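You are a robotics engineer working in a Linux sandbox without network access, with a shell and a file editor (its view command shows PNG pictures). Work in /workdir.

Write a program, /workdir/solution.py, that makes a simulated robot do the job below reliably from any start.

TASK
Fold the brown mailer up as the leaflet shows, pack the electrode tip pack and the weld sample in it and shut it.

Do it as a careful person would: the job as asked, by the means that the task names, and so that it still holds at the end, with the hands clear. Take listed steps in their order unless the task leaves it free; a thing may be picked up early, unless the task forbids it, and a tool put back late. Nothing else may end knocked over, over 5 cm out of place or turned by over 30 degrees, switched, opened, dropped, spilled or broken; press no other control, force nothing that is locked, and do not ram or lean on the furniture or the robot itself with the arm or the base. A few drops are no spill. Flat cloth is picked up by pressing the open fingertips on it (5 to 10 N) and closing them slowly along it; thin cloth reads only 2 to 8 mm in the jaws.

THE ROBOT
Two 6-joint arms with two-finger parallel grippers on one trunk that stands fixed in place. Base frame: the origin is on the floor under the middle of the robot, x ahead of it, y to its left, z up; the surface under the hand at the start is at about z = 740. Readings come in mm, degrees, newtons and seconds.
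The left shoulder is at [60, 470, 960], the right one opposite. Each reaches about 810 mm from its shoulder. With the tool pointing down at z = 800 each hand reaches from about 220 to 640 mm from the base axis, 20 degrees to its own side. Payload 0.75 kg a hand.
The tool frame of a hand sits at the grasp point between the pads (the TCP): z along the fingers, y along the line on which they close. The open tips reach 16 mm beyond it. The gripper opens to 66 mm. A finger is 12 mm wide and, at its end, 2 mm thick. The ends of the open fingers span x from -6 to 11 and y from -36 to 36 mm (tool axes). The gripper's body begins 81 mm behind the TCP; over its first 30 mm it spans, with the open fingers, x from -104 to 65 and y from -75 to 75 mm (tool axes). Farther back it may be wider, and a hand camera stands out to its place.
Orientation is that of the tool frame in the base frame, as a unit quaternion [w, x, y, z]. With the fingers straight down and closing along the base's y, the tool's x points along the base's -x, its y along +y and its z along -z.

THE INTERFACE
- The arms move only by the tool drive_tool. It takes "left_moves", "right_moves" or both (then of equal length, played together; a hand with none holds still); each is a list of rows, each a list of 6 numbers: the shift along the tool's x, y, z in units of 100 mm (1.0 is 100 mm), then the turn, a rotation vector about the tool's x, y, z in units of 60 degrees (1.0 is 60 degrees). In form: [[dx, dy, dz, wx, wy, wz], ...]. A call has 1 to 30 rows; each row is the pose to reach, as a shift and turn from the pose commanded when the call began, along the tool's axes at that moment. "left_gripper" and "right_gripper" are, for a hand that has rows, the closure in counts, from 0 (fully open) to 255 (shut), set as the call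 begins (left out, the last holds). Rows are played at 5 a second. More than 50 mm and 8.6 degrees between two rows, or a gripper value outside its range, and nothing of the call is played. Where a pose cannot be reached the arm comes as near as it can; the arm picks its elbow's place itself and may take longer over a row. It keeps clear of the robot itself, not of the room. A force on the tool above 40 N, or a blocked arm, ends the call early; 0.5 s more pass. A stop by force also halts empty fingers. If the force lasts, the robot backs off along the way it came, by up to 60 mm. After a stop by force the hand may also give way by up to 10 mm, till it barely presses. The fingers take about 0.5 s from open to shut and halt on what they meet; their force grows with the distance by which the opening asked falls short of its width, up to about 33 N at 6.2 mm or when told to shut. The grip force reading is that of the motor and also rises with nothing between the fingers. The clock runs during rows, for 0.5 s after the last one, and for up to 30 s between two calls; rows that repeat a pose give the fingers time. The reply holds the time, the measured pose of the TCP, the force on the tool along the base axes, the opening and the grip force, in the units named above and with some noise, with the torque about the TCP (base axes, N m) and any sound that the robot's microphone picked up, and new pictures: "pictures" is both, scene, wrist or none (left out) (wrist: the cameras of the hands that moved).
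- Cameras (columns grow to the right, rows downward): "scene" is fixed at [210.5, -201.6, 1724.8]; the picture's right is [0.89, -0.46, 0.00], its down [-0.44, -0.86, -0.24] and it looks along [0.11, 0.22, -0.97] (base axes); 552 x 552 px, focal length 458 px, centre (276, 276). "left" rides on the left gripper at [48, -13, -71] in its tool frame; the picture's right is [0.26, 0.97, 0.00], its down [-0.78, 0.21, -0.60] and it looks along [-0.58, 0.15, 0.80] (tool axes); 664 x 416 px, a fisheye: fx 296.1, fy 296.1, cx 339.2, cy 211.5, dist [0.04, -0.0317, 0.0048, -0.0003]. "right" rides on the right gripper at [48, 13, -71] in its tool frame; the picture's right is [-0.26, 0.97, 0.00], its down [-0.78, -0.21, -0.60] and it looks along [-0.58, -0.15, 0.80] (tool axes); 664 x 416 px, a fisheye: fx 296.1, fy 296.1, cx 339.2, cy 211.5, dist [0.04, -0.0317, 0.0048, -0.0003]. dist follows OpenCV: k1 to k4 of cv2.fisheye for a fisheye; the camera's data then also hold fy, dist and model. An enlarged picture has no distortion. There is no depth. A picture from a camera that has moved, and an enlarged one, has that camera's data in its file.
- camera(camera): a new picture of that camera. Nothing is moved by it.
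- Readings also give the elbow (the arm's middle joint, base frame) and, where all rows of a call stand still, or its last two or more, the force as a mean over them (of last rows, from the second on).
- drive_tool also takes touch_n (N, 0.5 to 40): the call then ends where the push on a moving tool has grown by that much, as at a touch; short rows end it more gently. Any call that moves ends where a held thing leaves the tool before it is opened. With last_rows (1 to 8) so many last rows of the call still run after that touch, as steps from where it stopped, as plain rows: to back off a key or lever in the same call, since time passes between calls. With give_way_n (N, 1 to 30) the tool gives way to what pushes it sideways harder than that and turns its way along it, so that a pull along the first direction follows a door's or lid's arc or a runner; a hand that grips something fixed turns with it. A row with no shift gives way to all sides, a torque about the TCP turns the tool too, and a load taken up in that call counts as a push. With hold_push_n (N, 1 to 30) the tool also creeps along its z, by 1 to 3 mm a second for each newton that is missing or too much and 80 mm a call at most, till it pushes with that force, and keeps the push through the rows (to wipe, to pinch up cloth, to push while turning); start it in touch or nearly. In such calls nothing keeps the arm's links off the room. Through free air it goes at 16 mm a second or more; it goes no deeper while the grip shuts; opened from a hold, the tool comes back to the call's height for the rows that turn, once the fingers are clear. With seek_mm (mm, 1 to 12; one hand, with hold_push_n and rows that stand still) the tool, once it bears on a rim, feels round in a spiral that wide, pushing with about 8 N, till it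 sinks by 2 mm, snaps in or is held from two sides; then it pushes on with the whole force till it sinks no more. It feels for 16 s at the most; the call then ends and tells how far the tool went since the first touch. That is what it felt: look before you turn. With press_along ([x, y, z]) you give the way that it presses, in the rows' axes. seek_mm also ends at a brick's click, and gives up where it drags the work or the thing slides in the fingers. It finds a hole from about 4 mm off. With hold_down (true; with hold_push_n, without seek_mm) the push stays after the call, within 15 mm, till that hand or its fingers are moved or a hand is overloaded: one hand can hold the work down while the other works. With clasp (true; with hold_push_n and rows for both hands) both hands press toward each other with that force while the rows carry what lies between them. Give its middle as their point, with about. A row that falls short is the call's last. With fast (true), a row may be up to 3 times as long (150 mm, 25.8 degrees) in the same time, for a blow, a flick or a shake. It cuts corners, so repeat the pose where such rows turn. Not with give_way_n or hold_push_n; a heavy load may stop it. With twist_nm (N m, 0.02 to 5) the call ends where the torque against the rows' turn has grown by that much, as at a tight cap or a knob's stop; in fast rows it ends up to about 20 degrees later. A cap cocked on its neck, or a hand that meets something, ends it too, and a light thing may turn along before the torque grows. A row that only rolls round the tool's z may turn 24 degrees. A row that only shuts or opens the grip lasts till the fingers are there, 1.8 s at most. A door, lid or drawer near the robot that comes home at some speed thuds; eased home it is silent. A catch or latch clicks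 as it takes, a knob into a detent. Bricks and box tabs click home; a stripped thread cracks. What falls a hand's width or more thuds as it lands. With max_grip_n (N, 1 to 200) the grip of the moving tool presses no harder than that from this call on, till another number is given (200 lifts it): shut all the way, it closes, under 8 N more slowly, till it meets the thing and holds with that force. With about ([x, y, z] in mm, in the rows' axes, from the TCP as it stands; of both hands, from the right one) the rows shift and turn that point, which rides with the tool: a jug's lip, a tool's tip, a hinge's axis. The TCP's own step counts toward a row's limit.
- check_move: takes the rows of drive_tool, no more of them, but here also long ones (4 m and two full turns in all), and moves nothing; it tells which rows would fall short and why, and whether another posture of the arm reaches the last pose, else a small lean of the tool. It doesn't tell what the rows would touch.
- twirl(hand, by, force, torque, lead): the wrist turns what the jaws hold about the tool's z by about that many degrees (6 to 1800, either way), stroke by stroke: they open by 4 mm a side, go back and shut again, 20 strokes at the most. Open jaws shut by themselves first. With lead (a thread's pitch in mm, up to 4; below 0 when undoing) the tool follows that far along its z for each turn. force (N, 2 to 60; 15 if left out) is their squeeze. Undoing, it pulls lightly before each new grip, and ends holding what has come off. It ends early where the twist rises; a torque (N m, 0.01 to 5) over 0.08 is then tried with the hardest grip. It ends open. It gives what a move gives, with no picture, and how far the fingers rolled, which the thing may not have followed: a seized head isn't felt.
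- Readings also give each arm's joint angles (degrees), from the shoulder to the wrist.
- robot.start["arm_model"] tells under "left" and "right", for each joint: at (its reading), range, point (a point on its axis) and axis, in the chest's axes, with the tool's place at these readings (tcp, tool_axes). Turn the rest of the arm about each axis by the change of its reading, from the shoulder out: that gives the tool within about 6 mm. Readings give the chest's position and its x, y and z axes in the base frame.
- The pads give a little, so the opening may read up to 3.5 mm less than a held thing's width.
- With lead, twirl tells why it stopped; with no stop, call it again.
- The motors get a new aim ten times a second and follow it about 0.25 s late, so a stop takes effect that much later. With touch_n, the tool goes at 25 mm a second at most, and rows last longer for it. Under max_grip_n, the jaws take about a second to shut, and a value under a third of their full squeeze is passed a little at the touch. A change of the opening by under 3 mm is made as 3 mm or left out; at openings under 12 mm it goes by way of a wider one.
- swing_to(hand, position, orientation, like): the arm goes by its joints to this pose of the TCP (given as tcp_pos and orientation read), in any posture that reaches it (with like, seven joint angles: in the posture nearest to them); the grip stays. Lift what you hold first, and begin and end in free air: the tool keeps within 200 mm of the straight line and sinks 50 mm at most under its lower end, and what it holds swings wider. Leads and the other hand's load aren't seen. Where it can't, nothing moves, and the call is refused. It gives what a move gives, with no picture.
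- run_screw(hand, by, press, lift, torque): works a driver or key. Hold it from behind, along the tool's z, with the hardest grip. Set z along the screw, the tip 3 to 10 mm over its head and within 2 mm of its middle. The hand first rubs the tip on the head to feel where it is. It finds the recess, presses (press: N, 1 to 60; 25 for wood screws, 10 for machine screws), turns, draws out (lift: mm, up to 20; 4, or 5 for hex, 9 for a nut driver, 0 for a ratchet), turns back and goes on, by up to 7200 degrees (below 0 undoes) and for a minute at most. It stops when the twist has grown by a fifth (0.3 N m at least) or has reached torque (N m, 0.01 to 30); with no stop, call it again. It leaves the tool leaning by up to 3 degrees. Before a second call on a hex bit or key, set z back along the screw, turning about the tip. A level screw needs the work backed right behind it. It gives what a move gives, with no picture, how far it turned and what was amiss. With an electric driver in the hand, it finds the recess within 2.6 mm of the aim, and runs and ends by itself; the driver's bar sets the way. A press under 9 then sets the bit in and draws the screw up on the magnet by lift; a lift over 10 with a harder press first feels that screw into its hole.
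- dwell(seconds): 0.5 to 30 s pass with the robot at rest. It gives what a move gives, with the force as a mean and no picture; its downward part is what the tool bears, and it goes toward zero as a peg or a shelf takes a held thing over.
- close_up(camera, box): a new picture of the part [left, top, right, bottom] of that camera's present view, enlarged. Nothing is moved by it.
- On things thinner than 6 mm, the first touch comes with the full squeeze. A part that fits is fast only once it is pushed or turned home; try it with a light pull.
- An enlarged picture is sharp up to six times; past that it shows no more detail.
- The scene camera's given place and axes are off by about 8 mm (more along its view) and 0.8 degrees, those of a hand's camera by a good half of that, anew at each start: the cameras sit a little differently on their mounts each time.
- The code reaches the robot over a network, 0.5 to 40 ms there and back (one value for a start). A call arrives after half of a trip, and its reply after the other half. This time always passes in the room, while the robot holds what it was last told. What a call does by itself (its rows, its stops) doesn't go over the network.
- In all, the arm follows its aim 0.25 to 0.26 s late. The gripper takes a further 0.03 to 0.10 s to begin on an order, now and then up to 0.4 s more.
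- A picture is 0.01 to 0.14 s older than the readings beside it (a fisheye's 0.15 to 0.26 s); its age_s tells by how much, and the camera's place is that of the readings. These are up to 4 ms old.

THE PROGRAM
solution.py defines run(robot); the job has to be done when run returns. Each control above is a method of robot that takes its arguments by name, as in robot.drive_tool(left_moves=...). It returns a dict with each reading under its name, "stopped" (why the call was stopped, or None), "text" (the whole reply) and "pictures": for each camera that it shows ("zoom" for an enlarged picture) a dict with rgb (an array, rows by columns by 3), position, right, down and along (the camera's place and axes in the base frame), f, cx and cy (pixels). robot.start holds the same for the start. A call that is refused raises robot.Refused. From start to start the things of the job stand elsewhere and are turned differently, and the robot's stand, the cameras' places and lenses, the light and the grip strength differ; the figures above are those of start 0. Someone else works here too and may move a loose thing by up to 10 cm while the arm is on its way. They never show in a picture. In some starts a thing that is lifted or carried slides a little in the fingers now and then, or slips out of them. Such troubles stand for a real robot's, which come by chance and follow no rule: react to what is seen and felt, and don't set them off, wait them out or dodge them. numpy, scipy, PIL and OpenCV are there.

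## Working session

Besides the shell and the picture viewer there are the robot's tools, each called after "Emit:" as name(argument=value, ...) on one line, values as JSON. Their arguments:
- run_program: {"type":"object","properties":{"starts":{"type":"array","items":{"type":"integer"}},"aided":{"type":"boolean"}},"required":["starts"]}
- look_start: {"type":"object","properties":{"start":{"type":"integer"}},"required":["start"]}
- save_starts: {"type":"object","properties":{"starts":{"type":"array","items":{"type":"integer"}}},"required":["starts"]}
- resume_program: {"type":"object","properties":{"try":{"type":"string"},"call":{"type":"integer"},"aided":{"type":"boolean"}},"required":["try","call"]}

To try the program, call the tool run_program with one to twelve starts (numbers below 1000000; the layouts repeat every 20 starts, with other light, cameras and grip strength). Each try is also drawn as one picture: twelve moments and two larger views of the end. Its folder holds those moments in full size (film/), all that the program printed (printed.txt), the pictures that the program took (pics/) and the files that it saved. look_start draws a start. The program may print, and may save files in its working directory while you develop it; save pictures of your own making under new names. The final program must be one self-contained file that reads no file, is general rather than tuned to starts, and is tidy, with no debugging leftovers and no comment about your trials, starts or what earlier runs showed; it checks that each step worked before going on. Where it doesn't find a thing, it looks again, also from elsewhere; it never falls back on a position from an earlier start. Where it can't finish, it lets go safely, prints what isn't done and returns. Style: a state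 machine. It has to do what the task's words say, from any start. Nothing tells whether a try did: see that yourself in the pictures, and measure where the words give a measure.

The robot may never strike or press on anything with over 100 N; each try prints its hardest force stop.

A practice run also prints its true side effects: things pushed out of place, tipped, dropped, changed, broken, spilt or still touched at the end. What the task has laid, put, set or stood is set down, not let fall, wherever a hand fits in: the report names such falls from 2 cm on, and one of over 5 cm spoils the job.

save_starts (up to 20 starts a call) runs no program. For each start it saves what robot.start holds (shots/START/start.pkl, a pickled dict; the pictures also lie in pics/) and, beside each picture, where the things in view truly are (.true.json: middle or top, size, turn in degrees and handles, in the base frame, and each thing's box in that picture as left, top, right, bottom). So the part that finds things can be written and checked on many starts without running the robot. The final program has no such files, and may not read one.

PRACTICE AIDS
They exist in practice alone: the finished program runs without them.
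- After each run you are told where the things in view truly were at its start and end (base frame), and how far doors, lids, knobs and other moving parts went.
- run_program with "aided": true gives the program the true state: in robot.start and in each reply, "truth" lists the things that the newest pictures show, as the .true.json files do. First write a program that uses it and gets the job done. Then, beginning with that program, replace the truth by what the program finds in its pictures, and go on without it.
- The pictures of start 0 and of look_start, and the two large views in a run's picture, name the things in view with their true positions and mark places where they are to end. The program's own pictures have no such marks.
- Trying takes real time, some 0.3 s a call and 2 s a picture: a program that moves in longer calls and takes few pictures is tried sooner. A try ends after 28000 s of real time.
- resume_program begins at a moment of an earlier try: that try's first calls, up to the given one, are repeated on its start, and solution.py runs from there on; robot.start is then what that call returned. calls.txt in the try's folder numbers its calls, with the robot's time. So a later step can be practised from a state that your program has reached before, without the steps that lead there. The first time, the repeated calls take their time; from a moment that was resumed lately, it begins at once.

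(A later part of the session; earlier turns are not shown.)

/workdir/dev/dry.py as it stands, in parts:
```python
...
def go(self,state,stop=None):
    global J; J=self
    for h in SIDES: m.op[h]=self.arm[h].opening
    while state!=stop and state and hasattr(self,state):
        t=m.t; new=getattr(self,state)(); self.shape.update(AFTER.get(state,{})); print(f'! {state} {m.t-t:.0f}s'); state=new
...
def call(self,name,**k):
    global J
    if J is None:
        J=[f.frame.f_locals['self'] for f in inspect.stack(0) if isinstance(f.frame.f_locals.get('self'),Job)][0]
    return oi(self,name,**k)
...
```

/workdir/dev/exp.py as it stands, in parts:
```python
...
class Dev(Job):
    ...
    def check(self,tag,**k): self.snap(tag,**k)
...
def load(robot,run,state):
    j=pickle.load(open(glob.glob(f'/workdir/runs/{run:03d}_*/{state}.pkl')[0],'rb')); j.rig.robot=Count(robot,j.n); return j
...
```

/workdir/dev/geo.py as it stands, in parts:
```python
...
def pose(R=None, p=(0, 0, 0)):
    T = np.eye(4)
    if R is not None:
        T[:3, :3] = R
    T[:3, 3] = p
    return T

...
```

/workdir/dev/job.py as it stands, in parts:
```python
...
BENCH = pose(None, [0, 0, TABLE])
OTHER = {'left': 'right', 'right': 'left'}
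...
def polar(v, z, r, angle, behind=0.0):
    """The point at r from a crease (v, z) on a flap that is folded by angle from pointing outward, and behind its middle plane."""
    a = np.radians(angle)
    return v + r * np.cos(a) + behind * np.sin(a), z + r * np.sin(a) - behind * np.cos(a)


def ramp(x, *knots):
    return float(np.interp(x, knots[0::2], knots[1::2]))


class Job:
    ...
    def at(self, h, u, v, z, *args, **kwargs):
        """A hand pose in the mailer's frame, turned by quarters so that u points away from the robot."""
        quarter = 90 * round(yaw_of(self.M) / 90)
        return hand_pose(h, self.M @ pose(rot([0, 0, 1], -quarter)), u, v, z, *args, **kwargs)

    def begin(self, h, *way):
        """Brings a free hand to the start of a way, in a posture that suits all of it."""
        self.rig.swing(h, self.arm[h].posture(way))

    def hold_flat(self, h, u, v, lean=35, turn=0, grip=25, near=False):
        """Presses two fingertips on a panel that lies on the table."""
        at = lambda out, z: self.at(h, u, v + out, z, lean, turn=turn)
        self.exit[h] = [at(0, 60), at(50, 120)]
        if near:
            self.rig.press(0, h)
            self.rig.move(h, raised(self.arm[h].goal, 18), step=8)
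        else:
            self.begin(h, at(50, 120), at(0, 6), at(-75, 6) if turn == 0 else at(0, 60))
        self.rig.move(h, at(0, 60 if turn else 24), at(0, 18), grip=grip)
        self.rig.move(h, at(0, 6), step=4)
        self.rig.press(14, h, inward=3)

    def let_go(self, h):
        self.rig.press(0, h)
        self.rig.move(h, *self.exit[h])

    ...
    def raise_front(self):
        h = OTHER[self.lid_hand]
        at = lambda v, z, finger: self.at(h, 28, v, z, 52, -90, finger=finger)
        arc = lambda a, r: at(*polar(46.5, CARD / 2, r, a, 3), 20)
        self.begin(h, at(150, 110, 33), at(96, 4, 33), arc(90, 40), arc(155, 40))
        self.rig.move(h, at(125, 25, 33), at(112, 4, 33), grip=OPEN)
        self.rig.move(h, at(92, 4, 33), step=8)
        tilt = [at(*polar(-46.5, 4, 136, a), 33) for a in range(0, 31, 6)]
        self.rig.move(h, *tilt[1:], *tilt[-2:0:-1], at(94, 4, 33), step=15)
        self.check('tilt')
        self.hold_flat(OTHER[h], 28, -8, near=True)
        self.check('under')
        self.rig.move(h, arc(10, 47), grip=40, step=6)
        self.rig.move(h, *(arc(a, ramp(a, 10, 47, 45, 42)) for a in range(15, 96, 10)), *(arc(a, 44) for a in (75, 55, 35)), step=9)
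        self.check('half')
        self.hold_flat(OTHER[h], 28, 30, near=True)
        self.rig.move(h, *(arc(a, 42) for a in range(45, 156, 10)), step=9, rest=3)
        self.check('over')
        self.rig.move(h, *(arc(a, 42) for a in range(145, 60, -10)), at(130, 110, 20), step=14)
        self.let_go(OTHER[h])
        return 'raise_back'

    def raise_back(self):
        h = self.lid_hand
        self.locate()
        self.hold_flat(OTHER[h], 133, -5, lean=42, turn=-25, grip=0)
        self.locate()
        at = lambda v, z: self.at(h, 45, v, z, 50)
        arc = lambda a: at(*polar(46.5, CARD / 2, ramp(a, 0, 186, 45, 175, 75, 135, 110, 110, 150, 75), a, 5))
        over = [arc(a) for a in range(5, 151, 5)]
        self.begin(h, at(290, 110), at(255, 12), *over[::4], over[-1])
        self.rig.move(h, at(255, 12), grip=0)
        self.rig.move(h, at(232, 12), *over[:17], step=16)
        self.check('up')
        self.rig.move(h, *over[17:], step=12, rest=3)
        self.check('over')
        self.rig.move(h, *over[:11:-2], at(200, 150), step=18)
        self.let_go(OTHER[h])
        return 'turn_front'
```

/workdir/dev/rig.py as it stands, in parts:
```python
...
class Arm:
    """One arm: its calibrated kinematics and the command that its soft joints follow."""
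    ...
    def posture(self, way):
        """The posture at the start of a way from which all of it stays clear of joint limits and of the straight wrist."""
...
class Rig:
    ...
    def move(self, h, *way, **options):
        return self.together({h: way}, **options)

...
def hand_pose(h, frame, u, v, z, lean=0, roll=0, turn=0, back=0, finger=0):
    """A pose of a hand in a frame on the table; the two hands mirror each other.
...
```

Emit:
resume_program(try="020_start1", call=87, aided=true)

```text
start 1: the program ran to its end; ended at 182 s after 41 calls; force stops 0; side effects: none; picture: runs/021_start1/film.png
truly, at the start (base frame, mm): brown mailer middle [335.0, -42.0, 741.0], turned -93.0 degrees; electrode tip pack middle [312.0, -290.0, 748.0], turned -22.0 degrees; brown mailer inside top [339.0, -42.0, 743.0], turned -93.0 degrees; weld sample middle [484.0, 195.0, 748.0], turned 118.0 degrees; brown mailer right back ear middle [404.0, -145.0, 741.0], turned to 0.0 degrees (shut 90.0, open 0.0); brown mailer right inner wall middle [327.0, -218.0, 741.0], turned to -0.0 degrees (shut 90.0, open 0.0); brown mailer right wall top middle [328.0, -187.0, 741.0], turned to -0.0 degrees (shut 90.0, open 0.0); brown mailer right lid wing middle [480.0, -142.0, 741.0], turned to 0.0 degrees (shut 90.0, open 0.0); brown mailer right outer wall middle [330.0, -154.0, 741.0], turned to -0.0 degrees (shut 90.0, open 0.0); brown mailer back wall middle [411.0, -45.0, 741.0], turned to -0.0 degrees (shut 90.0, open 0.0); brown mailer lid middle [484.0, -49.0, 741.0], turned to -0.0 degrees (shut 90.0, open 0.0); brown mailer right front ear middle [257.0, -138.0, 741.0], turned to -0.0 degrees (shut 90.0, open 0.0); brown mailer tuck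 flap middle [554.0, -52.0, 741.0], turned to -0.0 degrees (shut 90.0, open 0.0); brown mailer left front ear middle [266.0, 61.0, 741.0], turned to -0.0 degrees (shut 90.0, open 0.0); brown mailer left outer wall middle [340.0, 71.0, 741.0], turned to -0.0 degrees (shut 90.0, open 0.0); brown mailer left wall top middle [342.0, 103.0, 741.0], turned to -0.0 degrees (shut 90.0, open 0.0)
truly, at the end (base frame, mm): brown mailer middle [372.0, -68.0, 742.0], turned -3.0 degrees; electrode tip pack middle [402.0, -347.0, 748.0], turned -90.0 degrees; brown mailer inside top [372.0, -64.0, 743.0], turned -3.0 degrees; weld sample middle [399.0, 348.0, 748.0], turned 90.0 degrees; brown mailer right front ear middle [469.0, -130.0, 767.0], turned to -7.2 degrees (shut 90.0, open 0.0); brown mailer right wall top middle [516.0, -75.0, 742.0], turned to 0.7 degrees (shut 90.0, open 0.0); brown mailer right outer wall middle [484.0, -74.0, 742.0], turned to -0.0 degrees (shut 90.0, open 0.0); brown mailer tuck flap middle [376.0, 21.0, 877.0], turned to 1.2 degrees (shut 90.0, open 0.0); brown mailer right inner wall middle [548.0, -77.0, 742.0], turned to 0.0 degrees (shut 90.0, open 0.0); brown mailer right lid wing middle [469.0, 24.0, 807.0], turned to -1.4 degrees (shut 90.0, open 0.0); brown mailer lid middle [376.0, 28.0, 808.0], turned to 73.6 degrees (shut 90.0, open 0.0); brown mailer front wall middle [369.0, -123.0, 769.0], turned to 73.1 degrees (shut 90.0, open 0.0); brown mailer right back ear middle [475.0, -1.0, 752.0], turned to 1.1 degrees (shut 90.0, open 0.0); brown mailer left lid wing middle [284.0, 33.0, 807.0], turned to -1.1 degrees (shut 90.0, open 0.0); brown mailer back wall middle [375.0, 5.0, 752.0], turned to 21.6 degrees (shut 90.0, open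 0.0); brown mailer left front ear middle [269.0, -120.0, 767.0], turned to -7.2 degrees (shut 90.0, open 0.0)
truly, parts that move: brown mailer right back ear turns from 90 (shut) to 0 (open) degrees: 0 at the start, 0 to 1.1 on the way, 1.1 at the end; brown mailer right inner wall turns from 90 (shut) to 0 (open) degrees: -0 at the start, -0 to -0 on the way, 0 at the end; brown mailer right wall top turns from 90 (shut) to 0 (open) degrees: -0 at the start, -0 to 0.7 on the way, 0.7 at the end; brown mailer right lid wing turns from 90 (shut) to 0 (open) degrees: 0 at the start, -1.4 to 0.4 on the way, -1.4 at the end; brown mailer right outer wall turns from 90 (shut) to 0 (open) degrees: -0 at the start, -0.1 to 2.4 on the way, -0 at the end; brown mailer back wall turns from 90 (shut) to 0 (open) degrees: -0 at the start, -0 to 45.8 on the way, 21.6 at the end; brown mailer lid turns from 90 (shut) to 0 (open) degrees: -0 at the start, -0 to 137 on the way, 73.6 at the end; brown mailer right front ear turns from 90 (shut) to 0 (open) degrees: -0 at the start, -21.6 to 0.3 on the way, -7.2 at the end
[92 129s] tilt [370.0, -64.0, 747.0] -7 t7 back=7 front=11 outerR=2
[98 135s] under [371.0, -65.0, 741.0] -6 t0 back=6 front=11
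[101 140s] half [371.0, -65.0, 741.0] -6 t0 back=6 front=38
[108 149s] over [371.0, -62.0, 741.0] -6 t0 back=6 fearL=-22 fearR=-22 front=145
[112 156s] after raise_front [370.0, -60.0, 746.0] -6 t6 back=6 fearL=-7 fearR=-7 front=75
SAVED raise_back call 112
[122 170s] up [370.0, -70.0, 741.0] -3 t0 back=45 fearR=-7 front=74 lid=56
[124 174s] over [370.0, -70.0, 741.0] -3 t0 back=46 fearL=-7 fearR=-7 front=74 lid=137 wingL=-4
[128 182s] after raise_back [372.0, -68.0, 742.0] -3 t0 back=22 fearL=-7 fearR=-7 front=73 lid=74
SAVED turn_front call 128
```

View /workdir/view/a.png

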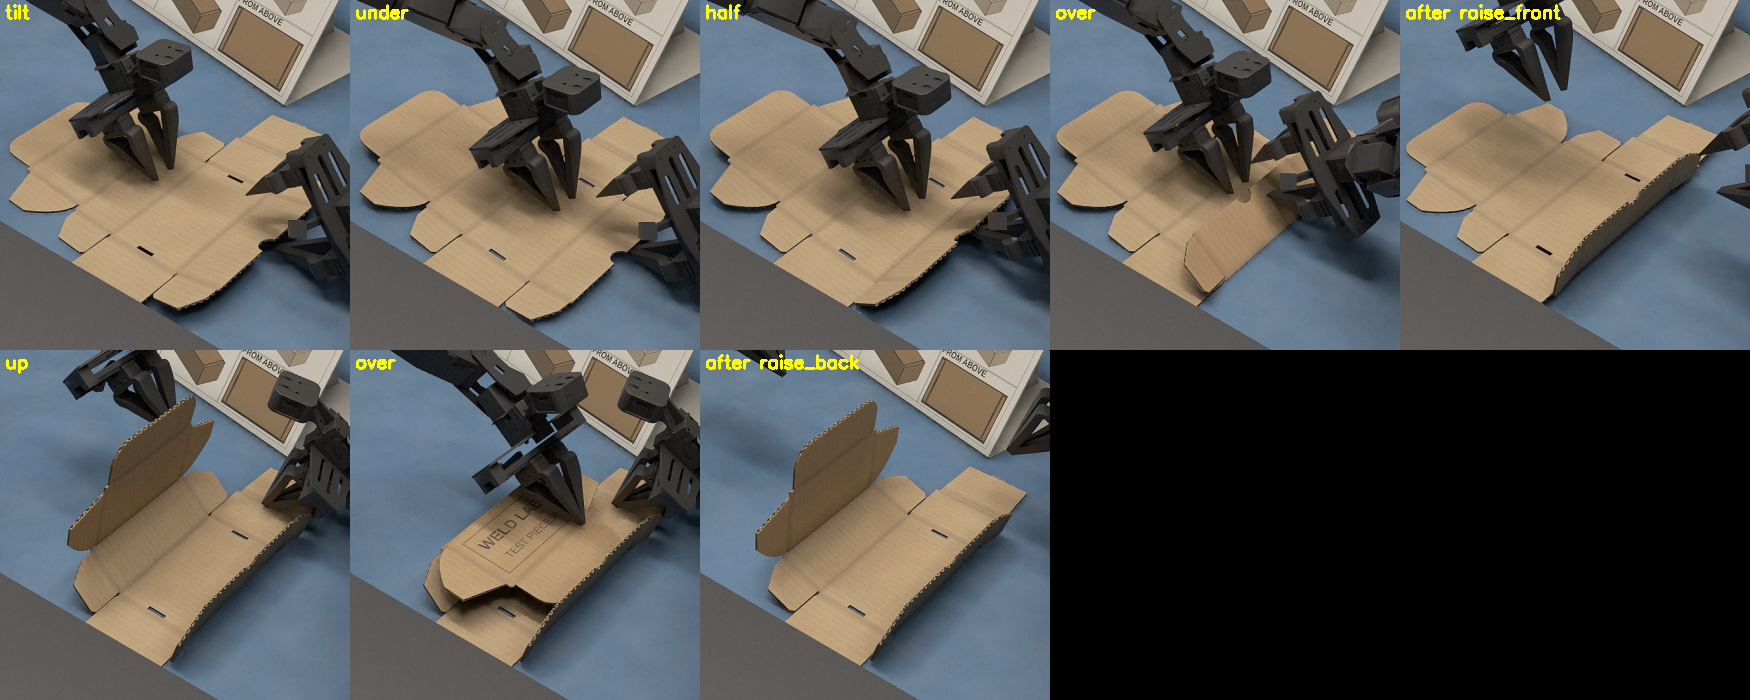

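```bash
cd /workdir; python3 - <<'E'
p='dev/job.py'; s=open(p).read()
a=s.index("        at = lambda v, z: self.at(h, 45, v, z, 50)"); b=s.index("        self.let_go(OTHER[h])\n        return 'turn_front'")
s=s[:a]+'''        at = lambda v, z, lean=50: self.at(h, 55, v, z, lean)
        radius = lambda a: ramp(a, 5, 188, 15, 185, 20, 175, 25, 145, 30, 110, 35, 90, 45, 78, 60, 62, 75, 48)
        lean = lambda a: ramp(a, 5, 52, 10, 60, 20, 76, 25, 82, 30, 79, 45, 68, 90, 52, 160, 40)
        arc = lambda a: at(*polar(46.5, CARD / 2, radius(a), a, 6), lean(a))
        over = [arc(a) for a in range(5, 166, 5)]
        self.begin(h, at(290, 110), at(255, 10), *over)
        self.rig.move(h, at(255, 10), grip=0)
        for i in (2, 4, 5, 7, 10, 14, 18):
            self.rig.move(h, *over[getattr(self, 'i', 0):i + 1], step=12); self.i = i + 1
            self.check(f'up {5 * i + 5}')
        self.rig.move(h, *over[19:], step=10, rest=3)
        self.check('over')
        self.rig.move(h, *over[:13:-2], at(130, 60), at(200, 150), step=14)
'''+s[b:]
s=s.replace("range(45, 156, 10)), step=9, rest=3","range(45, 166, 10)), step=9, rest=3")
open(p,'w').write(s)
E
cat > solution.py <<'E'
import sys; sys.path.insert(0,'/workdir/dev')
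from exp import *
def run(robot):
    j=load(robot,21,'raise_back')
    j.go('raise_back')
E
cd dev; python3 dry.py 1 | tail -12
```

```text
! raise_back 31s
raise_back l: cam-table=7 hands=32
```

```bash
cd /workdir; sed -i 's/ramp(a, 5, 52, 10, 60, 20, 76/ramp(a, 5, 50, 10, 58, 20, 76/' dev/job.py; cd dev; python3 dry.py 1 | tail -12
```

```text
! raise_back 31s
raise_back l: cam-table=7 hands=32
```

Emit:
resume_program(try="021_start1", call=112, aided=true)

```text
start 1: the program ran to its end; ended at 188 s after 28 calls; force stops 0; side effects: none; picture: runs/022_start1/film.png
truly, at the start (base frame, mm): brown mailer middle [335.0, -42.0, 741.0], turned -93.0 degrees; electrode tip pack middle [312.0, -290.0, 748.0], turned -22.0 degrees; brown mailer inside top [339.0, -42.0, 743.0], turned -93.0 degrees; weld sample middle [484.0, 195.0, 748.0], turned 118.0 degrees; brown mailer right back ear middle [404.0, -145.0, 741.0], turned to 0.0 degrees (shut 90.0, open 0.0); brown mailer right inner wall middle [327.0, -218.0, 741.0], turned to -0.0 degrees (shut 90.0, open 0.0); brown mailer right wall top middle [328.0, -187.0, 741.0], turned to -0.0 degrees (shut 90.0, open 0.0); brown mailer right lid wing middle [480.0, -142.0, 741.0], turned to 0.0 degrees (shut 90.0, open 0.0); brown mailer right outer wall middle [330.0, -154.0, 741.0], turned to -0.0 degrees (shut 90.0, open 0.0); brown mailer back wall middle [411.0, -45.0, 741.0], turned to -0.0 degrees (shut 90.0, open 0.0); brown mailer lid middle [484.0, -49.0, 741.0], turned to -0.0 degrees (shut 90.0, open 0.0); brown mailer right front ear middle [257.0, -138.0, 741.0], turned to -0.0 degrees (shut 90.0, open 0.0); brown mailer tuck flap middle [554.0, -52.0, 741.0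], turned to -0.0 degrees (shut 90.0, open 0.0); brown mailer left front ear middle [266.0, 61.0, 741.0], turned to -0.0 degrees (shut 90.0, open 0.0); brown mailer left outer wall middle [340.0, 71.0, 741.0], turned to -0.0 degrees (shut 90.0, open 0.0); brown mailer left wall top middle [342.0, 103.0, 741.0], turned to -0.0 degrees (shut 90.0, open 0.0)
truly, at the end (base frame, mm): brown mailer middle [370.0, -74.0, 742.0], turned -1.0 degrees; electrode tip pack middle [402.0, -347.0, 748.0], turned -90.0 degrees; brown mailer inside top [370.0, -70.0, 743.0], turned -1.0 degrees; weld sample middle [399.0, 348.0, 748.0], turned 90.0 degrees; brown mailer tuck flap middle [372.0, 89.0, 861.0], turned to -1.0 degrees (shut 90.0, open 0.0); brown mailer right front ear middle [469.0, -131.0, 767.0], turned to -7.2 degrees (shut 90.0, open 0.0); brown mailer right wall top middle [515.0, -76.0, 742.0], turned to 1.1 degrees (shut 90.0, open 0.0); brown mailer right outer wall middle [482.0, -75.0, 741.0], turned to -0.0 degrees (shut 90.0, open 0.0); brown mailer right inner wall middle [546.0, -76.0, 742.0], turned to 0.0 degrees (shut 90.0, open 0.0); brown mailer right lid wing middle [464.0, 30.0, 821.0], turned to 1.4 degrees (shut 90.0, open 0.0); brown mailer right back ear middle [471.0, -18.0, 767.0], turned to -0.9 degrees (shut 90.0, open 0.0); brown mailer lid middle [371.0, 31.0, 821.0], turned to -32.5 degrees (shut 90.0, open 0.0); brown mailer front wall middle [369.0, -128.0, 769.0], turned to 74.4 degrees (shut 90.0, open 0.0); brown mailer back wall middle [371.0, -16.0, 769.0], turned to 67.8 degrees (shut 90.0, open 0.0); brown mailer left lid wing middle [278.0, 32.0, 821.0], turned to 0.1 degrees (shut 90.0, open 0.0); brown mailer left front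 ear middle [269.0, -129.0, 767.0], turned to -7.2 degrees (shut 90.0, open 0.0)
truly, parts that move: brown mailer right back ear turns from 90 (shut) to 0 (open) degrees: 0 at the start, -6.9 to 0.6 on the way, -0.9 at the end; brown mailer right inner wall turns from 90 (shut) to 0 (open) degrees: -0 at the start, -0 to -0 on the way, 0 at the end; brown mailer right wall top turns from 90 (shut) to 0 (open) degrees: -0 at the start, -0 to 1.2 on the way, 1.1 at the end; brown mailer right lid wing turns from 90 (shut) to 0 (open) degrees: 0 at the start, 0 to 3.4 on the way, 1.4 at the end; brown mailer right outer wall turns from 90 (shut) to 0 (open) degrees: -0 at the start, -0.2 to 3.3 on the way, -0 at the end; brown mailer back wall turns from 90 (shut) to 0 (open) degrees: -0 at the start, -0 to 140 on the way, 67.8 at the end; brown mailer lid turns from 90 (shut) to 0 (open) degrees: -0 at the start, -68.6 to 9.8 on the way, -32.5 at the end; brown mailer right front ear turns from 90 (shut) to 0 (open) degrees: -0 at the start, -21.6 to 0.3 on the way, -7.2 at the end
[122 167s] up 15 [370.0, -62.0, 742.0] -5 t0 back=11 fearR=-7 front=74 lid=4
[124 169s] up 25 [369.0, -66.0, 742.0] -3 t0 back=17 fearR=-7 front=74 lid=8 tuck=2
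[126 170s] up 30 [369.0, -67.0, 742.0] -3 t0 back=21 fearR=-7 front=74 lid=9
[128 171s] up 40 [369.0, -67.0, 742.0] -3 t0 back=29 fearR=-7 front=74 lid=10 wingR=2
[130 172s] up 55 [369.0, -68.0, 742.0] -3 t0 back=41 fearR=-7 front=74 lid=5 wingR=2
[132 174s] up 75 [371.0, -74.0, 746.0] -1 t3 back=52 fearR=-7 front=74 lid=2 outerR=3 wingR=3
[134 175s] up 95 [371.0, -75.0, 745.0] -1 t2 back=75 fearR=-7 front=74 lid=-13 outerR=2 tuck=-5
[136 180s] over [370.0, -75.0, 741.0] -1 t0 back=140 bearL=-7 bearR=-7 fearR=-7 front=74 lid=-69 tuck=-7
[140 188s] after raise_back [370.0, -74.0, 742.0] -1 t0 back=68 fearL=-7 fearR=-7 front=74 lid=-32
SAVED turn_front call 140
```

View /workdir/view/a.png

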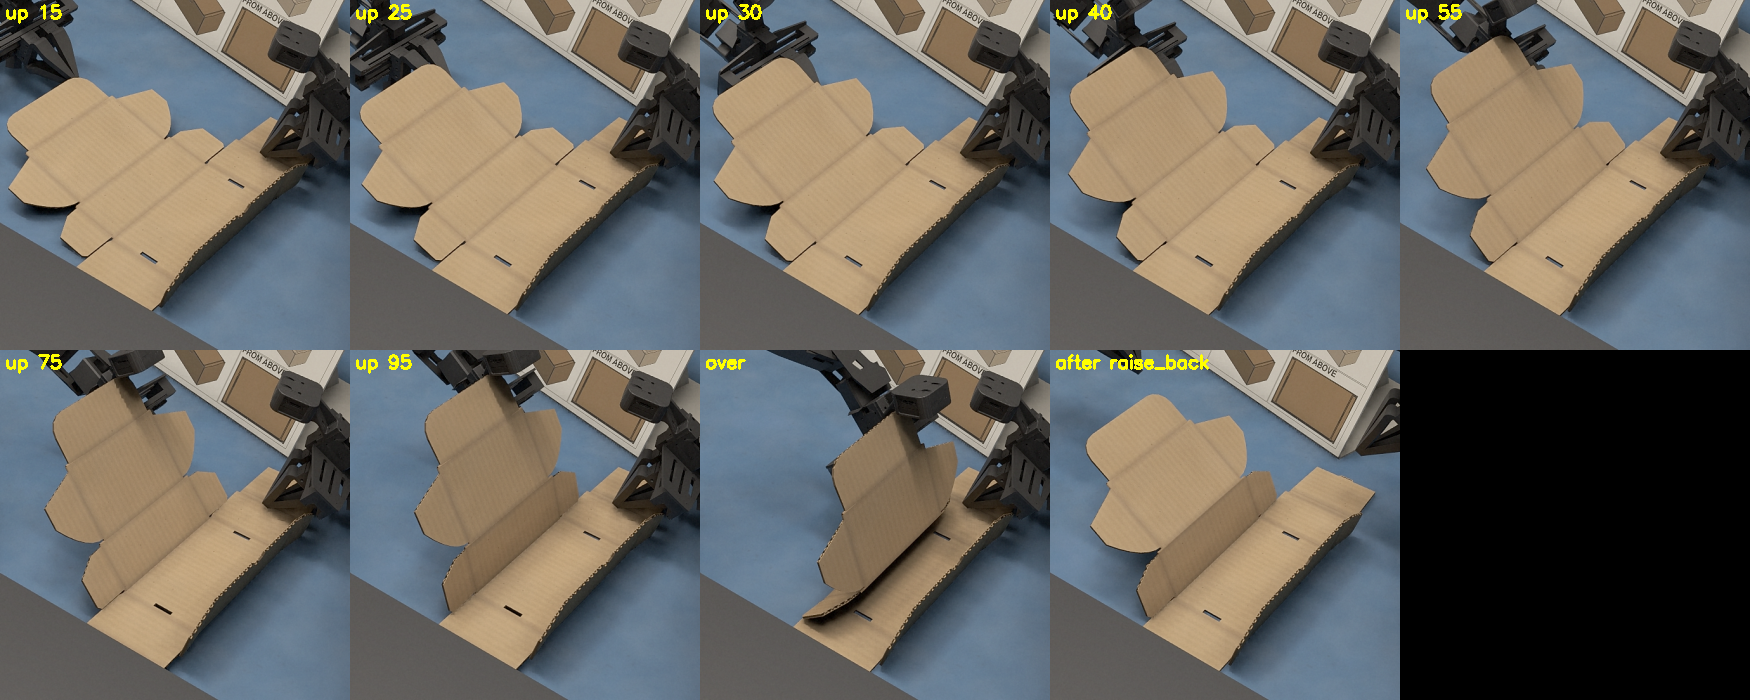

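```bash
cd /workdir; python3 - <<'E'
p='dev/job.py'; s=open(p).read()
s=s.replace("35, 90, 45, 78, 60, 62, 75, 48)","35, 95, 45, 88, 130, 85, 150, 72)")
s=s.replace("45, 68, 90, 52, 160, 40)","45, 68, 90, 55, 160, 35)")
a=s.index("        for i in (2, 4, 5, 7"); b=s.index("        self.let_go(OTHER[h])\n        return 'turn_front'")
s=s[:a]+'''        self.rig.move(h, *over[:18], step=12)
        self.check('up')
        self.rig.move(h, *over[18:], step=10, rest=3)
        self.check('over')
        self.rig.move(h, *over[:9:-2], step=14)
        self.check('back')
        self.rig.move(h, *over[12:], step=10, rest=30)
        self.check('over')
        self.rig.move(h, *over[:9:-2], at(200, 150), step=14)
'''+s[b:]
open(p,'w').write(s)
E
cd dev; python3 dry.py 1 | tail -12
```

```text
! raise_back 46s
raise_back l: cam-table=7 hands=27
```

Emit:
resume_program(try="021_start1", call=112, aided=true)

```text
start 1: the program ran to its end; ended at 203 s after 22 calls; force stops 0; side effects: lab mailer right dust is still touched; picture: runs/023_start1/film.png
truly, at the start (base frame, mm): brown mailer middle [335.0, -42.0, 741.0], turned -93.0 degrees; electrode tip pack middle [312.0, -290.0, 748.0], turned -22.0 degrees; brown mailer inside top [339.0, -42.0, 743.0], turned -93.0 degrees; weld sample middle [484.0, 195.0, 748.0], turned 118.0 degrees; brown mailer right back ear middle [404.0, -145.0, 741.0], turned to 0.0 degrees (shut 90.0, open 0.0); brown mailer right inner wall middle [327.0, -218.0, 741.0], turned to -0.0 degrees (shut 90.0, open 0.0); brown mailer right wall top middle [328.0, -187.0, 741.0], turned to -0.0 degrees (shut 90.0, open 0.0); brown mailer right lid wing middle [480.0, -142.0, 741.0], turned to 0.0 degrees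 (shut 90.0, open 0.0); brown mailer right outer wall middle [330.0, -154.0, 741.0], turned to -0.0 degrees (shut 90.0, open 0.0); brown mailer back wall middle [411.0, -45.0, 741.0], turned to -0.0 degrees (shut 90.0, open 0.0); brown mailer lid middle [484.0, -49.0, 741.0], turned to -0.0 degrees (shut 90.0, open 0.0); brown mailer right front ear middle [257.0, -138.0, 741.0], turned to -0.0 degrees (shut 90.0, open 0.0); brown mailer tuck flap middle [554.0, -52.0, 741.0], turned to -0.0 degrees (shut 90.0, open 0.0); brown mailer left front ear middle [266.0, 61.0, 741.0], turned to -0.0 degrees (shut 90.0, open 0.0); brown mailer left outer wall middle [340.0, 71.0, 741.0], turned to -0.0 degrees (shut 90.0, open 0.0); brown mailer left wall top middle [342.0, 103.0, 741.0], turned to -0.0 degrees (shut 90.0, open 0.0)
truly, at the end (base frame, mm): brown mailer middle [369.0, -131.0, 742.0], turned -15.0 degrees; electrode tip pack middle [402.0, -347.0, 748.0], turned -90.0 degrees; brown mailer inside top [370.0, -128.0, 743.0], turned -15.0 degrees; weld sample middle [399.0, 348.0, 748.0], turned 90.0 degrees; brown mailer right lid wing middle [468.0, -119.0, 844.0], turned to 0.9 degrees (shut 90.0, open 0.0); brown mailer right back ear middle [477.0, -109.0, 769.0], turned to -15.1 degrees (shut 90.0, open 0.0); brown mailer lid middle [378.0, -95.0, 844.0], turned to 1.5 degrees (shut 90.0, open 0.0); brown mailer right outer wall middle [478.0, -160.0, 742.0], turned to -0.0 degrees (shut 90.0, open 0.0); brown mailer right wall top middle [509.0, -168.0, 742.0], turned to 1.0 degrees (shut 90.0, open 0.0); brown mailer tuck flap middle [376.0, -103.0, 914.0], turned to 0.9 degrees (shut 90.0, open 0.0); brown mailer right inner wall middle [539.0,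 -176.0, 742.0], turned to 0.0 degrees (shut 90.0, open 0.0); brown mailer right front ear middle [451.0, -211.0, 767.0], turned to -7.2 degrees (shut 90.0, open 0.0); brown mailer back wall middle [380.0, -89.0, 771.0], turned to 94.4 degrees (shut 90.0, open 0.0); brown mailer front wall middle [355.0, -184.0, 769.0], turned to 74.1 degrees (shut 90.0, open 0.0); brown mailer left lid wing middle [288.0, -72.0, 844.0], turned to 0.1 degrees (shut 90.0, open 0.0); brown mailer left back ear middle [285.0, -58.0, 769.0], turned to -15.1 degrees (shut 90.0, open 0.0)
truly, parts that move: brown mailer right back ear turns from 90 (shut) to 0 (open) degrees: 0 at the start, -33.1 to 1.4 on the way, -15.1 at the end; brown mailer right inner wall turns from 90 (shut) to 0 (open) degrees: -0 at the start, -0 to -0 on the way, 0 at the end; brown mailer right wall top turns from 90 (shut) to 0 (open) degrees: -0 at the start, -0 to 1.2 on the way, 1 at the end; brown mailer right lid wing turns from 90 (shut) to 0 (open) degrees: 0 at the start, -2 to 3 on the way, 0.9 at the end; brown mailer right outer wall turns from 90 (shut) to 0 (open) degrees: -0 at the start, -0.1 to 0.1 on the way, -0 at the end; brown mailer back wall turns from 90 (shut) to 0 (open) degrees: -0 at the start, -0 to 149.6 on the way, 94.4 at the end; brown mailer lid turns from 90 (shut) to 0 (open) degrees: -0 at the start, -0 to 7.8 on the way, 1.5 at the end; brown mailer right front ear turns from 90 (shut) to 0 (open) degrees: -0 at the start, -7.2 to -0 on the way, -7.2 at the end
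[122 172s] up [371.0, -70.0, 742.0] -2 t0 back=79 fearR=-7 front=74 lid=6
[124 176s] over [372.0, -79.0, 741.0] 1 t0 back=145 bearL=-16 bearR=-16 fearR=-7 front=74 lid=8
[126 181s] back [372.0, -79.0, 741.0] 1 t0 back=141 bearL=-12 bearR=-12 fearR=-7 front=74 lid=7
[129 192s] over [373.0, -89.0, 741.0] 5 t0 back=150 bearL=-33 bearR=-33 fearR=-7 front=74 wingR=-2
[134 203s] after raise_back [369.0, -131.0, 742.0] -15 t0 back=94 bearL=-15 bearR=-15 fearR=-7 front=74
SAVED turn_front call 134
```

View /workdir/view/a.png

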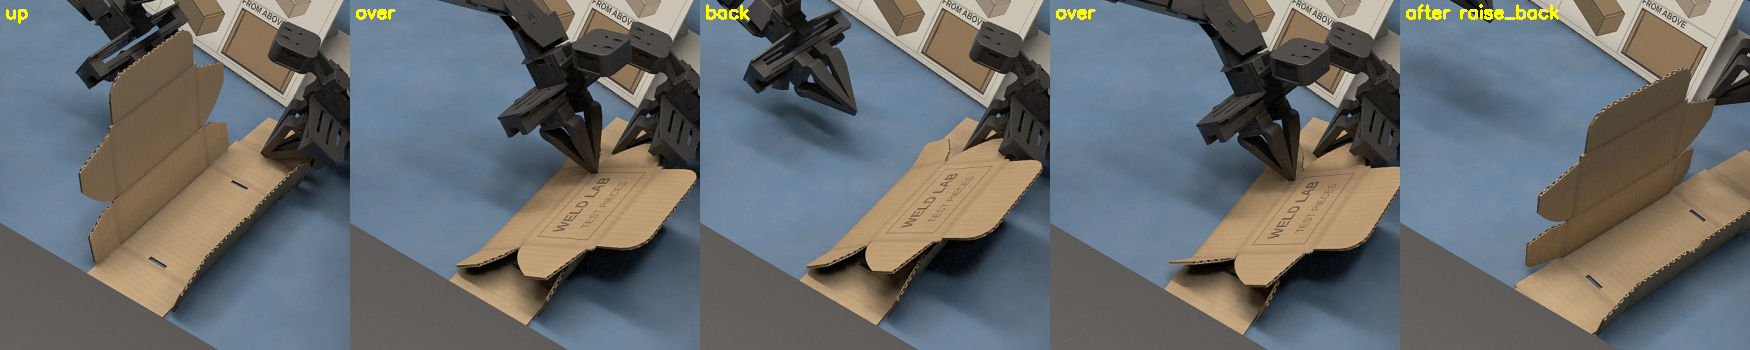

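```bash
cd /workdir; python3 - <<'E'
p='dev/job.py'; s=open(p).read()
a=s.index("        self.rig.move(h, *over[:18], step=12)"); b=s.index("        return 'turn_front'")
s=s[:a]+'''        self.rig.move(h, *over[:26], step=12)
        self.let_go(OTHER[h])
        self.check('up')
        self.rig.move(h, *over[26:], step=10, rest=3)
        self.check('over')
        self.rig.move(h, *over[:9:-2], step=14)
        self.check('back')
        self.rig.move(h, *over[12:], step=10, rest=3)
        self.rig.call('dwell', seconds=15)
        self.check('over')
        self.rig.move(h, *over[:9:-2], at(200, 150), step=14)
'''+s[b:]
s=s.replace("self.exit[h] = [at(0, 60), at(50, 120)]","self.exit[h] = [at(0, 12), at(0, 20) @ pose(None, [0, 0, -130])]")
open(p,'w').write(s)
E
cd dev; python3 dry.py 1 | tail -12
```

```text
! raise_back 56s
raise_back l: cam-table=7 hands=30
raise_back/let_go r: hands=30
```

Emit:
resume_program(try="021_start1", call=112, aided=true)

```text
start 1: the program ran to its end; ended at 213 s after 23 calls; force stops 0; side effects: none; picture: runs/024_start1/film.png
truly, at the start (base frame, mm): brown mailer middle [335.0, -42.0, 741.0], turned -93.0 degrees; electrode tip pack middle [312.0, -290.0, 748.0], turned -22.0 degrees; brown mailer inside top [339.0, -42.0, 743.0], turned -93.0 degrees; weld sample middle [484.0, 195.0, 748.0], turned 118.0 degrees; brown mailer right back ear middle [404.0, -145.0, 741.0], turned to 0.0 degrees (shut 90.0, open 0.0); brown mailer right inner wall middle [327.0, -218.0, 741.0], turned to -0.0 degrees (shut 90.0, open 0.0); brown mailer right wall top middle [328.0, -187.0, 741.0], turned to -0.0 degrees (shut 90.0, open 0.0); brown mailer right lid wing middle [480.0, -142.0, 741.0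], turned to 0.0 degrees (shut 90.0, open 0.0); brown mailer right outer wall middle [330.0, -154.0, 741.0], turned to -0.0 degrees (shut 90.0, open 0.0); brown mailer back wall middle [411.0, -45.0, 741.0], turned to -0.0 degrees (shut 90.0, open 0.0); brown mailer lid middle [484.0, -49.0, 741.0], turned to -0.0 degrees (shut 90.0, open 0.0); brown mailer right front ear middle [257.0, -138.0, 741.0], turned to -0.0 degrees (shut 90.0, open 0.0); brown mailer tuck flap middle [554.0, -52.0, 741.0], turned to -0.0 degrees (shut 90.0, open 0.0); brown mailer left front ear middle [266.0, 61.0, 741.0], turned to -0.0 degrees (shut 90.0, open 0.0); brown mailer left outer wall middle [340.0, 71.0, 741.0], turned to -0.0 degrees (shut 90.0, open 0.0); brown mailer left wall top middle [342.0, 103.0, 741.0], turned to -0.0 degrees (shut 90.0, open 0.0)
truly, at the end (base frame, mm): brown mailer middle [325.0, -208.0, 743.0], turned -25.0 degrees; electrode tip pack middle [401.0, -355.0, 748.0], turned -93.0 degrees; brown mailer inside top [326.0, -205.0, 744.0], turned -25.0 degrees; weld sample middle [399.0, 348.0, 748.0], turned 90.0 degrees; brown mailer right lid wing middle [455.0, -150.0, 823.0], turned to 1.4 degrees (shut 90.0, open 0.0); brown mailer right back ear middle [442.0, -194.0, 763.0], turned to 0.6 degrees (shut 90.0, open 0.0); brown mailer tuck flap middle [390.0, -71.0, 879.0], turned to 0.9 degrees (shut 90.0, open 0.0); brown mailer lid middle [372.0, -109.0, 823.0], turned to 0.4 degrees (shut 90.0, open 0.0); brown mailer right inner wall middle [484.0, -284.0, 743.0], turned to 0.0 degrees (shut 90.0, open 0.0); brown mailer right wall top middle [456.0, -271.0, 743.0], turned to 1.0 degrees (shut 90.0, open 0.0); brown mailer right outer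 wall middle [426.0, -257.0, 743.0], turned to 0.1 degrees (shut 90.0, open 0.0); brown mailer back wall middle [352.0, -150.0, 765.0], turned to 53.7 degrees (shut 90.0, open 0.0); brown mailer right front ear middle [391.0, -301.0, 770.0], turned to -4.5 degrees (shut 90.0, open 0.0); brown mailer left lid wing middle [288.0, -70.0, 823.0], turned to 0.1 degrees (shut 90.0, open 0.0); brown mailer front wall middle [302.0, -257.0, 772.0], turned to 73.8 degrees (shut 90.0, open 0.0); brown mailer left back ear middle [262.0, -108.0, 763.0], turned to 0.4 degrees (shut 90.0, open 0.0)
truly, parts that move: brown mailer right back ear turns from 90 (shut) to 0 (open) degrees: 0 at the start, 0 to 0.6 on the way, 0.6 at the end; brown mailer right inner wall turns from 90 (shut) to 0 (open) degrees: -0 at the start, -0 to -0 on the way, 0 at the end; brown mailer right wall top turns from 90 (shut) to 0 (open) degrees: -0 at the start, -0 to 2.2 on the way, 1 at the end; brown mailer right lid wing turns from 90 (shut) to 0 (open) degrees: 0 at the start, 0 to 1.5 on the way, 1.4 at the end; brown mailer right outer wall turns from 90 (shut) to 0 (open) degrees: -0 at the start, -0.1 to 0.1 on the way, 0.1 at the end; brown mailer back wall turns from 90 (shut) to 0 (open) degrees: -0 at the start, -0 to 122.1 on the way, 53.7 at the end; brown mailer lid turns from 90 (shut) to 0 (open) degrees: -0 at the start, -0 to 5.6 on the way, 0.4 at the end; brown mailer right front ear turns from 90 (shut) to 0 (open) degrees: -0 at the start, -7.2 to -0 on the way, -4.5 at the end
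[125 177s] up [355.0, -124.0, 742.0] -26 t0 back=69 fearR=-7 front=74
[127 180s] over [327.0, -194.0, 745.0] -27 t4 back=56 front=74
[129 184s] back [326.0, -195.0, 741.0] -27 t0 back=56 fearR=-7 front=74
[132 206s] over [326.0, -201.0, 742.0] -27 t1 back=55 front=74
[135 213s] after raise_back [325.0, -208.0, 743.0] -25 t2 back=54 fearR=-4 front=74
SAVED turn_front call 135
```

```bash
cd /workdir; python3 - <<'E'
p='dev/job.py'; s=open(p).read()
a=s.index("        self.rig.move(h, *over[:26], step=12)"); b=s.index("        self.check('over')\n        self.rig.move(h, *over[:9:-2], step=14)")
s=s[:a]+'''        self.rig.move(h, *over, step=12, rest=3)
'''+s[b:]
s=s.replace("at(200, 150), step=14)\n        return 'turn_front'","at(200, 150), step=14)\n        self.let_go(OTHER[h])\n        return 'turn_front'")
s=s.replace("self.hold_flat(OTHER[h], 133, -5, lean=42, turn=-25, grip=0)","self.hold_flat(OTHER[h], 145, -8, lean=42, turn=-35)").replace("self.at(h, 55, v, z, lean)","self.at(h, 60, v, z, lean)")
s=s.replace("for a in range(5, 166, 5)]","for a in range(5, 161, 5)]")
open(p,'w').write(s)
E
cd dev; python3 dry.py 1 | tail -12
```

```text
Traceback (most recent call last):
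  File "/workdir/dev/dry.py", line 106, in <module>
    with contextlib.redirect_stdout(buf): runpy.run_path('/workdir/solution.py')['run'](m)
                                          ~~~~~~~~~~~~~~~~~~~~~~~~~~~~~~~~~~~~~~~~~~~~~^^^
  File "/workdir/solution.py", line 5, in run
    j.go('raise_back')
    ~~~~^^^^^^^^^^^^^^
  File "/workdir/dev/dry.py", line 89, in go
    t=m.t; new=getattr(self,state)(); self.shape.update(AFTER.get(state,{})); print(f'! {state} {m.t-t:.0f}s'); state=new
               ~~~~~~~~~~~~~~~~~~~^^
  File "/workdir/dev/job.py", line 203, in raise_back
    self.hold_flat(OTHER[h], 145, -8, lean=42, turn=-35)
    ~~~~~~~~~~~~~~^^^^^^^^^^^^^^^^^^^^^^^^^^^^^^^^^^^^^^
  File "/workdir/dev/job.py", line 65, in hold_flat
    self.begin(h, at(50, 120), at(0, 6), at(-75, 6) if turn == 0 else at(0, 60))
    ~~~~~~~~~~^^^^^^^^^^^^^^^^^^^^^^^^^^^^^^^^^^^^^^^^^^^^^^^^^^^^^^^^^^^^^^^^^^
  File "/workdir/dev/job.py", line 55, in begin
    self.rig.swing(h, self.arm[h].posture(way))
                      ~~~~~~~~~~~~~~~~~~~^^^^^
  File "/workdir/dev/rig.py", line 83, in posture
    raise Trouble(f'the {self.side} hand cannot follow the way from {way[0][:3, 3].round()}')
rig.Trouble: the right hand cannot follow the way from [ 514. -133.  872.]
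```

```bash
cd /workdir/dev; cat > reach.py <<'E'
import sys; sys.path.insert(0,'/workdir/dev')
from exp import *
st=pickle.load(open('/workdir/shots/1/start.pkl','rb'))
A=Arm(st,'right')
def q(x,v,z,**k):
    try: return A.posture([hand_pose('right',BENCH,x,v,z,**k)]*2).round().astype(int)
    except Trouble: return None
if __name__=='__main__':
    for lean in (25,35,45):
        for turn in (0,-15,-25,-35):
            print(lean,turn,[max([x for x in range(380,620,10) if q(x,v,z,lean=lean,turn=turn) is not None],default=0) for v,z in ((40,6),(60,6),(60,70))])
E
python3 reach.py
```

```text
25 0 [540, 550, 560]
25 -15 [510, 530, 540]
25 -25 [490, 510, 520]
25 -35 [470, 490, 500]
35 0 [550, 570, 580]
35 -15 [520, 530, 550]
35 -25 [490, 510, 520]
35 -35 [470, 480, 500]
45 0 [560, 570, 590]
45 -15 [520, 530, 550]
45 -25 [490, 500, 520]
45 -35 [460, 470, 490]
```

```bash
cd /workdir; sed -i 's/self.hold_flat(OTHER\[h\], 145, -8, lean=42, turn=-35)/self.hold_flat(OTHER[h], 139, 18, lean=51, turn=-14, grip=0)/' dev/job.py; cd dev; python3 dry.py 1 | tail -4
```

```text
! raise_back 53s
raise_back/hold_flat r: cam-table=13
raise_back l: cam-table=7
raise_back/let_go r: cam-table=13
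```

Emit:
resume_program(try="021_start1", call=112, aided=true)

```text
start 1: the program ran to its end; ended at 211 s after 20 calls; force stops 0; side effects: none; picture: runs/025_start1/film.png
truly, at the start (base frame, mm): brown mailer middle [335.0, -42.0, 741.0], turned -93.0 degrees; electrode tip pack middle [312.0, -290.0, 748.0], turned -22.0 degrees; brown mailer inside top [339.0, -42.0, 743.0], turned -93.0 degrees; weld sample middle [484.0, 195.0, 748.0], turned 118.0 degrees; brown mailer right back ear middle [404.0, -145.0, 741.0], turned to 0.0 degrees (shut 90.0, open 0.0); brown mailer right inner wall middle [327.0, -218.0, 741.0], turned to -0.0 degrees (shut 90.0, open 0.0); brown mailer right wall top middle [328.0, -187.0, 741.0], turned to -0.0 degrees (shut 90.0, open 0.0); brown mailer right lid wing middle [480.0, -142.0, 741.0], turned to 0.0 degrees (shut 90.0, open 0.0); brown mailer right outer wall middle [330.0, -154.0, 741.0], turned to -0.0 degrees (shut 90.0, open 0.0); brown mailer back wall middle [411.0, -45.0, 741.0], turned to -0.0 degrees (shut 90.0, open 0.0); brown mailer lid middle [484.0, -49.0, 741.0], turned to -0.0 degrees (shut 90.0, open 0.0); brown mailer right front ear middle [257.0, -138.0, 741.0], turned to -0.0 degrees (shut 90.0, open 0.0); brown mailer tuck flap middle [554.0, -52.0, 741.0], turned to -0.0 degrees (shut 90.0, open 0.0); brown mailer left front ear middle [266.0, 61.0, 741.0], turned to -0.0 degrees (shut 90.0, open 0.0); brown mailer left outer wall middle [340.0, 71.0, 741.0], turned to -0.0 degrees (shut 90.0, open 0.0); brown mailer left wall top middle [342.0, 103.0, 741.0], turned to -0.0 degrees (shut 90.0, open 0.0)
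truly, at the end (base frame, mm): brown mailer middle [363.0, -83.0, 742.0], turned 3.0 degrees; electrode tip pack middle [402.0, -347.0, 748.0], turned -90.0 degrees; brown mailer inside top [363.0, -79.0, 743.0], turned 3.0 degrees; weld sample middle [399.0, 348.0, 748.0], turned 90.0 degrees; brown mailer right front ear middle [466.0, -134.0, 767.0], turned to -7.2 degrees (shut 90.0, open 0.0); brown mailer tuck flap middle [354.0, 96.0, 835.0], turned to -9.7 degrees (shut 90.0, open 0.0); brown mailer right lid wing middle [449.0, 53.0, 783.0], turned to 0.4 degrees (shut 90.0, open 0.0); brown mailer right wall top middle [508.0, -76.0, 741.0], turned to 0.1 degrees (shut 90.0, open 0.0); brown mailer right inner wall middle [539.0, -74.0, 742.0], turned to 0.0 degrees (shut 90.0, open 0.0); brown mailer right outer wall middle [475.0, -77.0, 742.0], turned to -0.1 degrees (shut 90.0, open 0.0); brown mailer lid middle [356.0, 49.0, 783.0], turned to 45.5 degrees (shut 90.0, open 0.0); brown mailer front wall middle [366.0, -137.0, 769.0], turned to 74.4 degrees (shut 90.0, open 0.0); brown mailer right back ear middle [459.0, -4.0, 745.0], turned to 0.6 degrees (shut 90.0, open 0.0); brown mailer back wall middle [359.0, -7.0, 745.0], turned to 6.1 degrees (shut 90.0, open 0.0); brown mailer left lid wing middle [264.0, 44.0, 783.0], turned to 0.1 degrees (shut 90.0, open 0.0); brown mailer left front ear middle [266.0, -144.0, 767.0], turned to -7.2 degrees (shut 90.0, open 0.0)
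truly, parts that move: brown mailer right back ear turns from 90 (shut) to 0 (open) degrees: 0 at the start, 0 to 0.6 on the way, 0.6 at the end; brown mailer right inner wall turns from 90 (shut) to 0 (open) degrees: -0 at the start, -0 to -0 on the way, 0 at the end; brown mailer right wall top turns from 90 (shut) to 0 (open) degrees: -0 at the start, -0 to 1.2 on the way, 0.1 at the end; brown mailer right lid wing turns from 90 (shut) to 0 (open) degrees: 0 at the start, 0 to 0.4 on the way, 0.4 at the end; brown mailer right outer wall turns from 90 (shut) to 0 (open) degrees: -0 at the start, -1 to 0.1 on the way, -0.1 at the end; brown mailer back wall turns from 90 (shut) to 0 (open) degrees: -0 at the start, -0 to 40.4 on the way, 6.1 at the end; brown mailer lid turns from 90 (shut) to 0 (open) degrees: -0 at the start, -0 to 101.8 on the way, 45.5 at the end; brown mailer right front ear turns from 90 (shut) to 0 (open) degrees: -0 at the start, -7.2 to -0 on the way, -7.2 at the end
[123 176s] over [365.0, -77.0, 741.0] 0 t0 back=4 fearL=-7 fearR=-7 front=74 lid=98 tuck=-25
[125 180s] back [364.0, -80.0, 742.0] 2 t0 back=7 fearR=-7 front=74 lid=34 tuck=-10
[128 201s] over [363.0, -82.0, 741.0] 2 t0 fearL=-7 fearR=-7 front=74 lid=102 tuck=-17
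[132 210s] after raise_back [363.0, -83.0, 742.0] 3 t0 back=6 fearL=-7 fearR=-7 front=74 lid=46 tuck=-10
SAVED turn_front call 132
```

View /workdir/view/a.png

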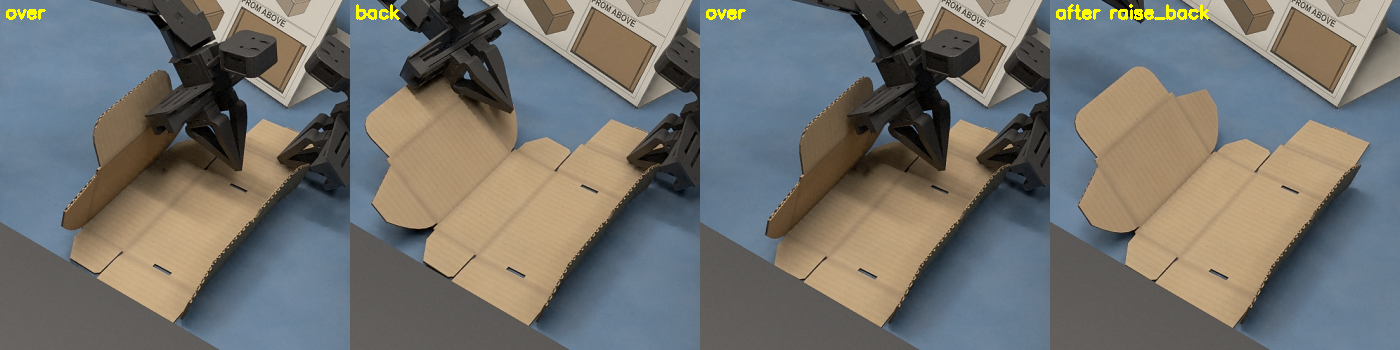

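```bash
cd /workdir; ls runs/025_start1/film; sed -n 113,133p runs/025_start1/calls.txt | tr '\n' ';'; python3 - <<'E'
p='dev/job.py'; s=open(p).read()
s=s.replace("        self.rig.move(h, *over, step=12, rest=3)\n","""        for i in range(0, 30, 3):
            self.rig.move(h, *over[i:i + 3], step=12); self.check(f'up {5 * i + 15}', size=200, at=(0, 60, 60))
        return None
""")
open(p,'w').write(s)
E
```

```text
00_156s.png
01_156s.png
02_156s.png
03_162s.png
04_162s.png
05_172s.png
06_172s.png
07_185s.png
08_185s.png
09_201s.png
10_201s.png
11_211s.png
113 156.1 s camera;114 157.9 s swing_to;115 159.6 s drive_tool;116 160.8 s drive_tool;117 162.1 s drive_tool;118 162.2 s camera;119 163.7 s swing_to;120 165.2 s drive_tool;121 171.9 s drive_tool;122 175.5 s drive_tool;123 175.5 s close_up;124 179.9 s drive_tool;125 179.9 s close_up;126 185.1 s drive_tool;127 200.7 s dwell;128 200.7 s close_up;129 207.1 s drive_tool;130 208.3 s drive_tool;131 210.5 s drive_tool;132 210.6 s close_up;
```

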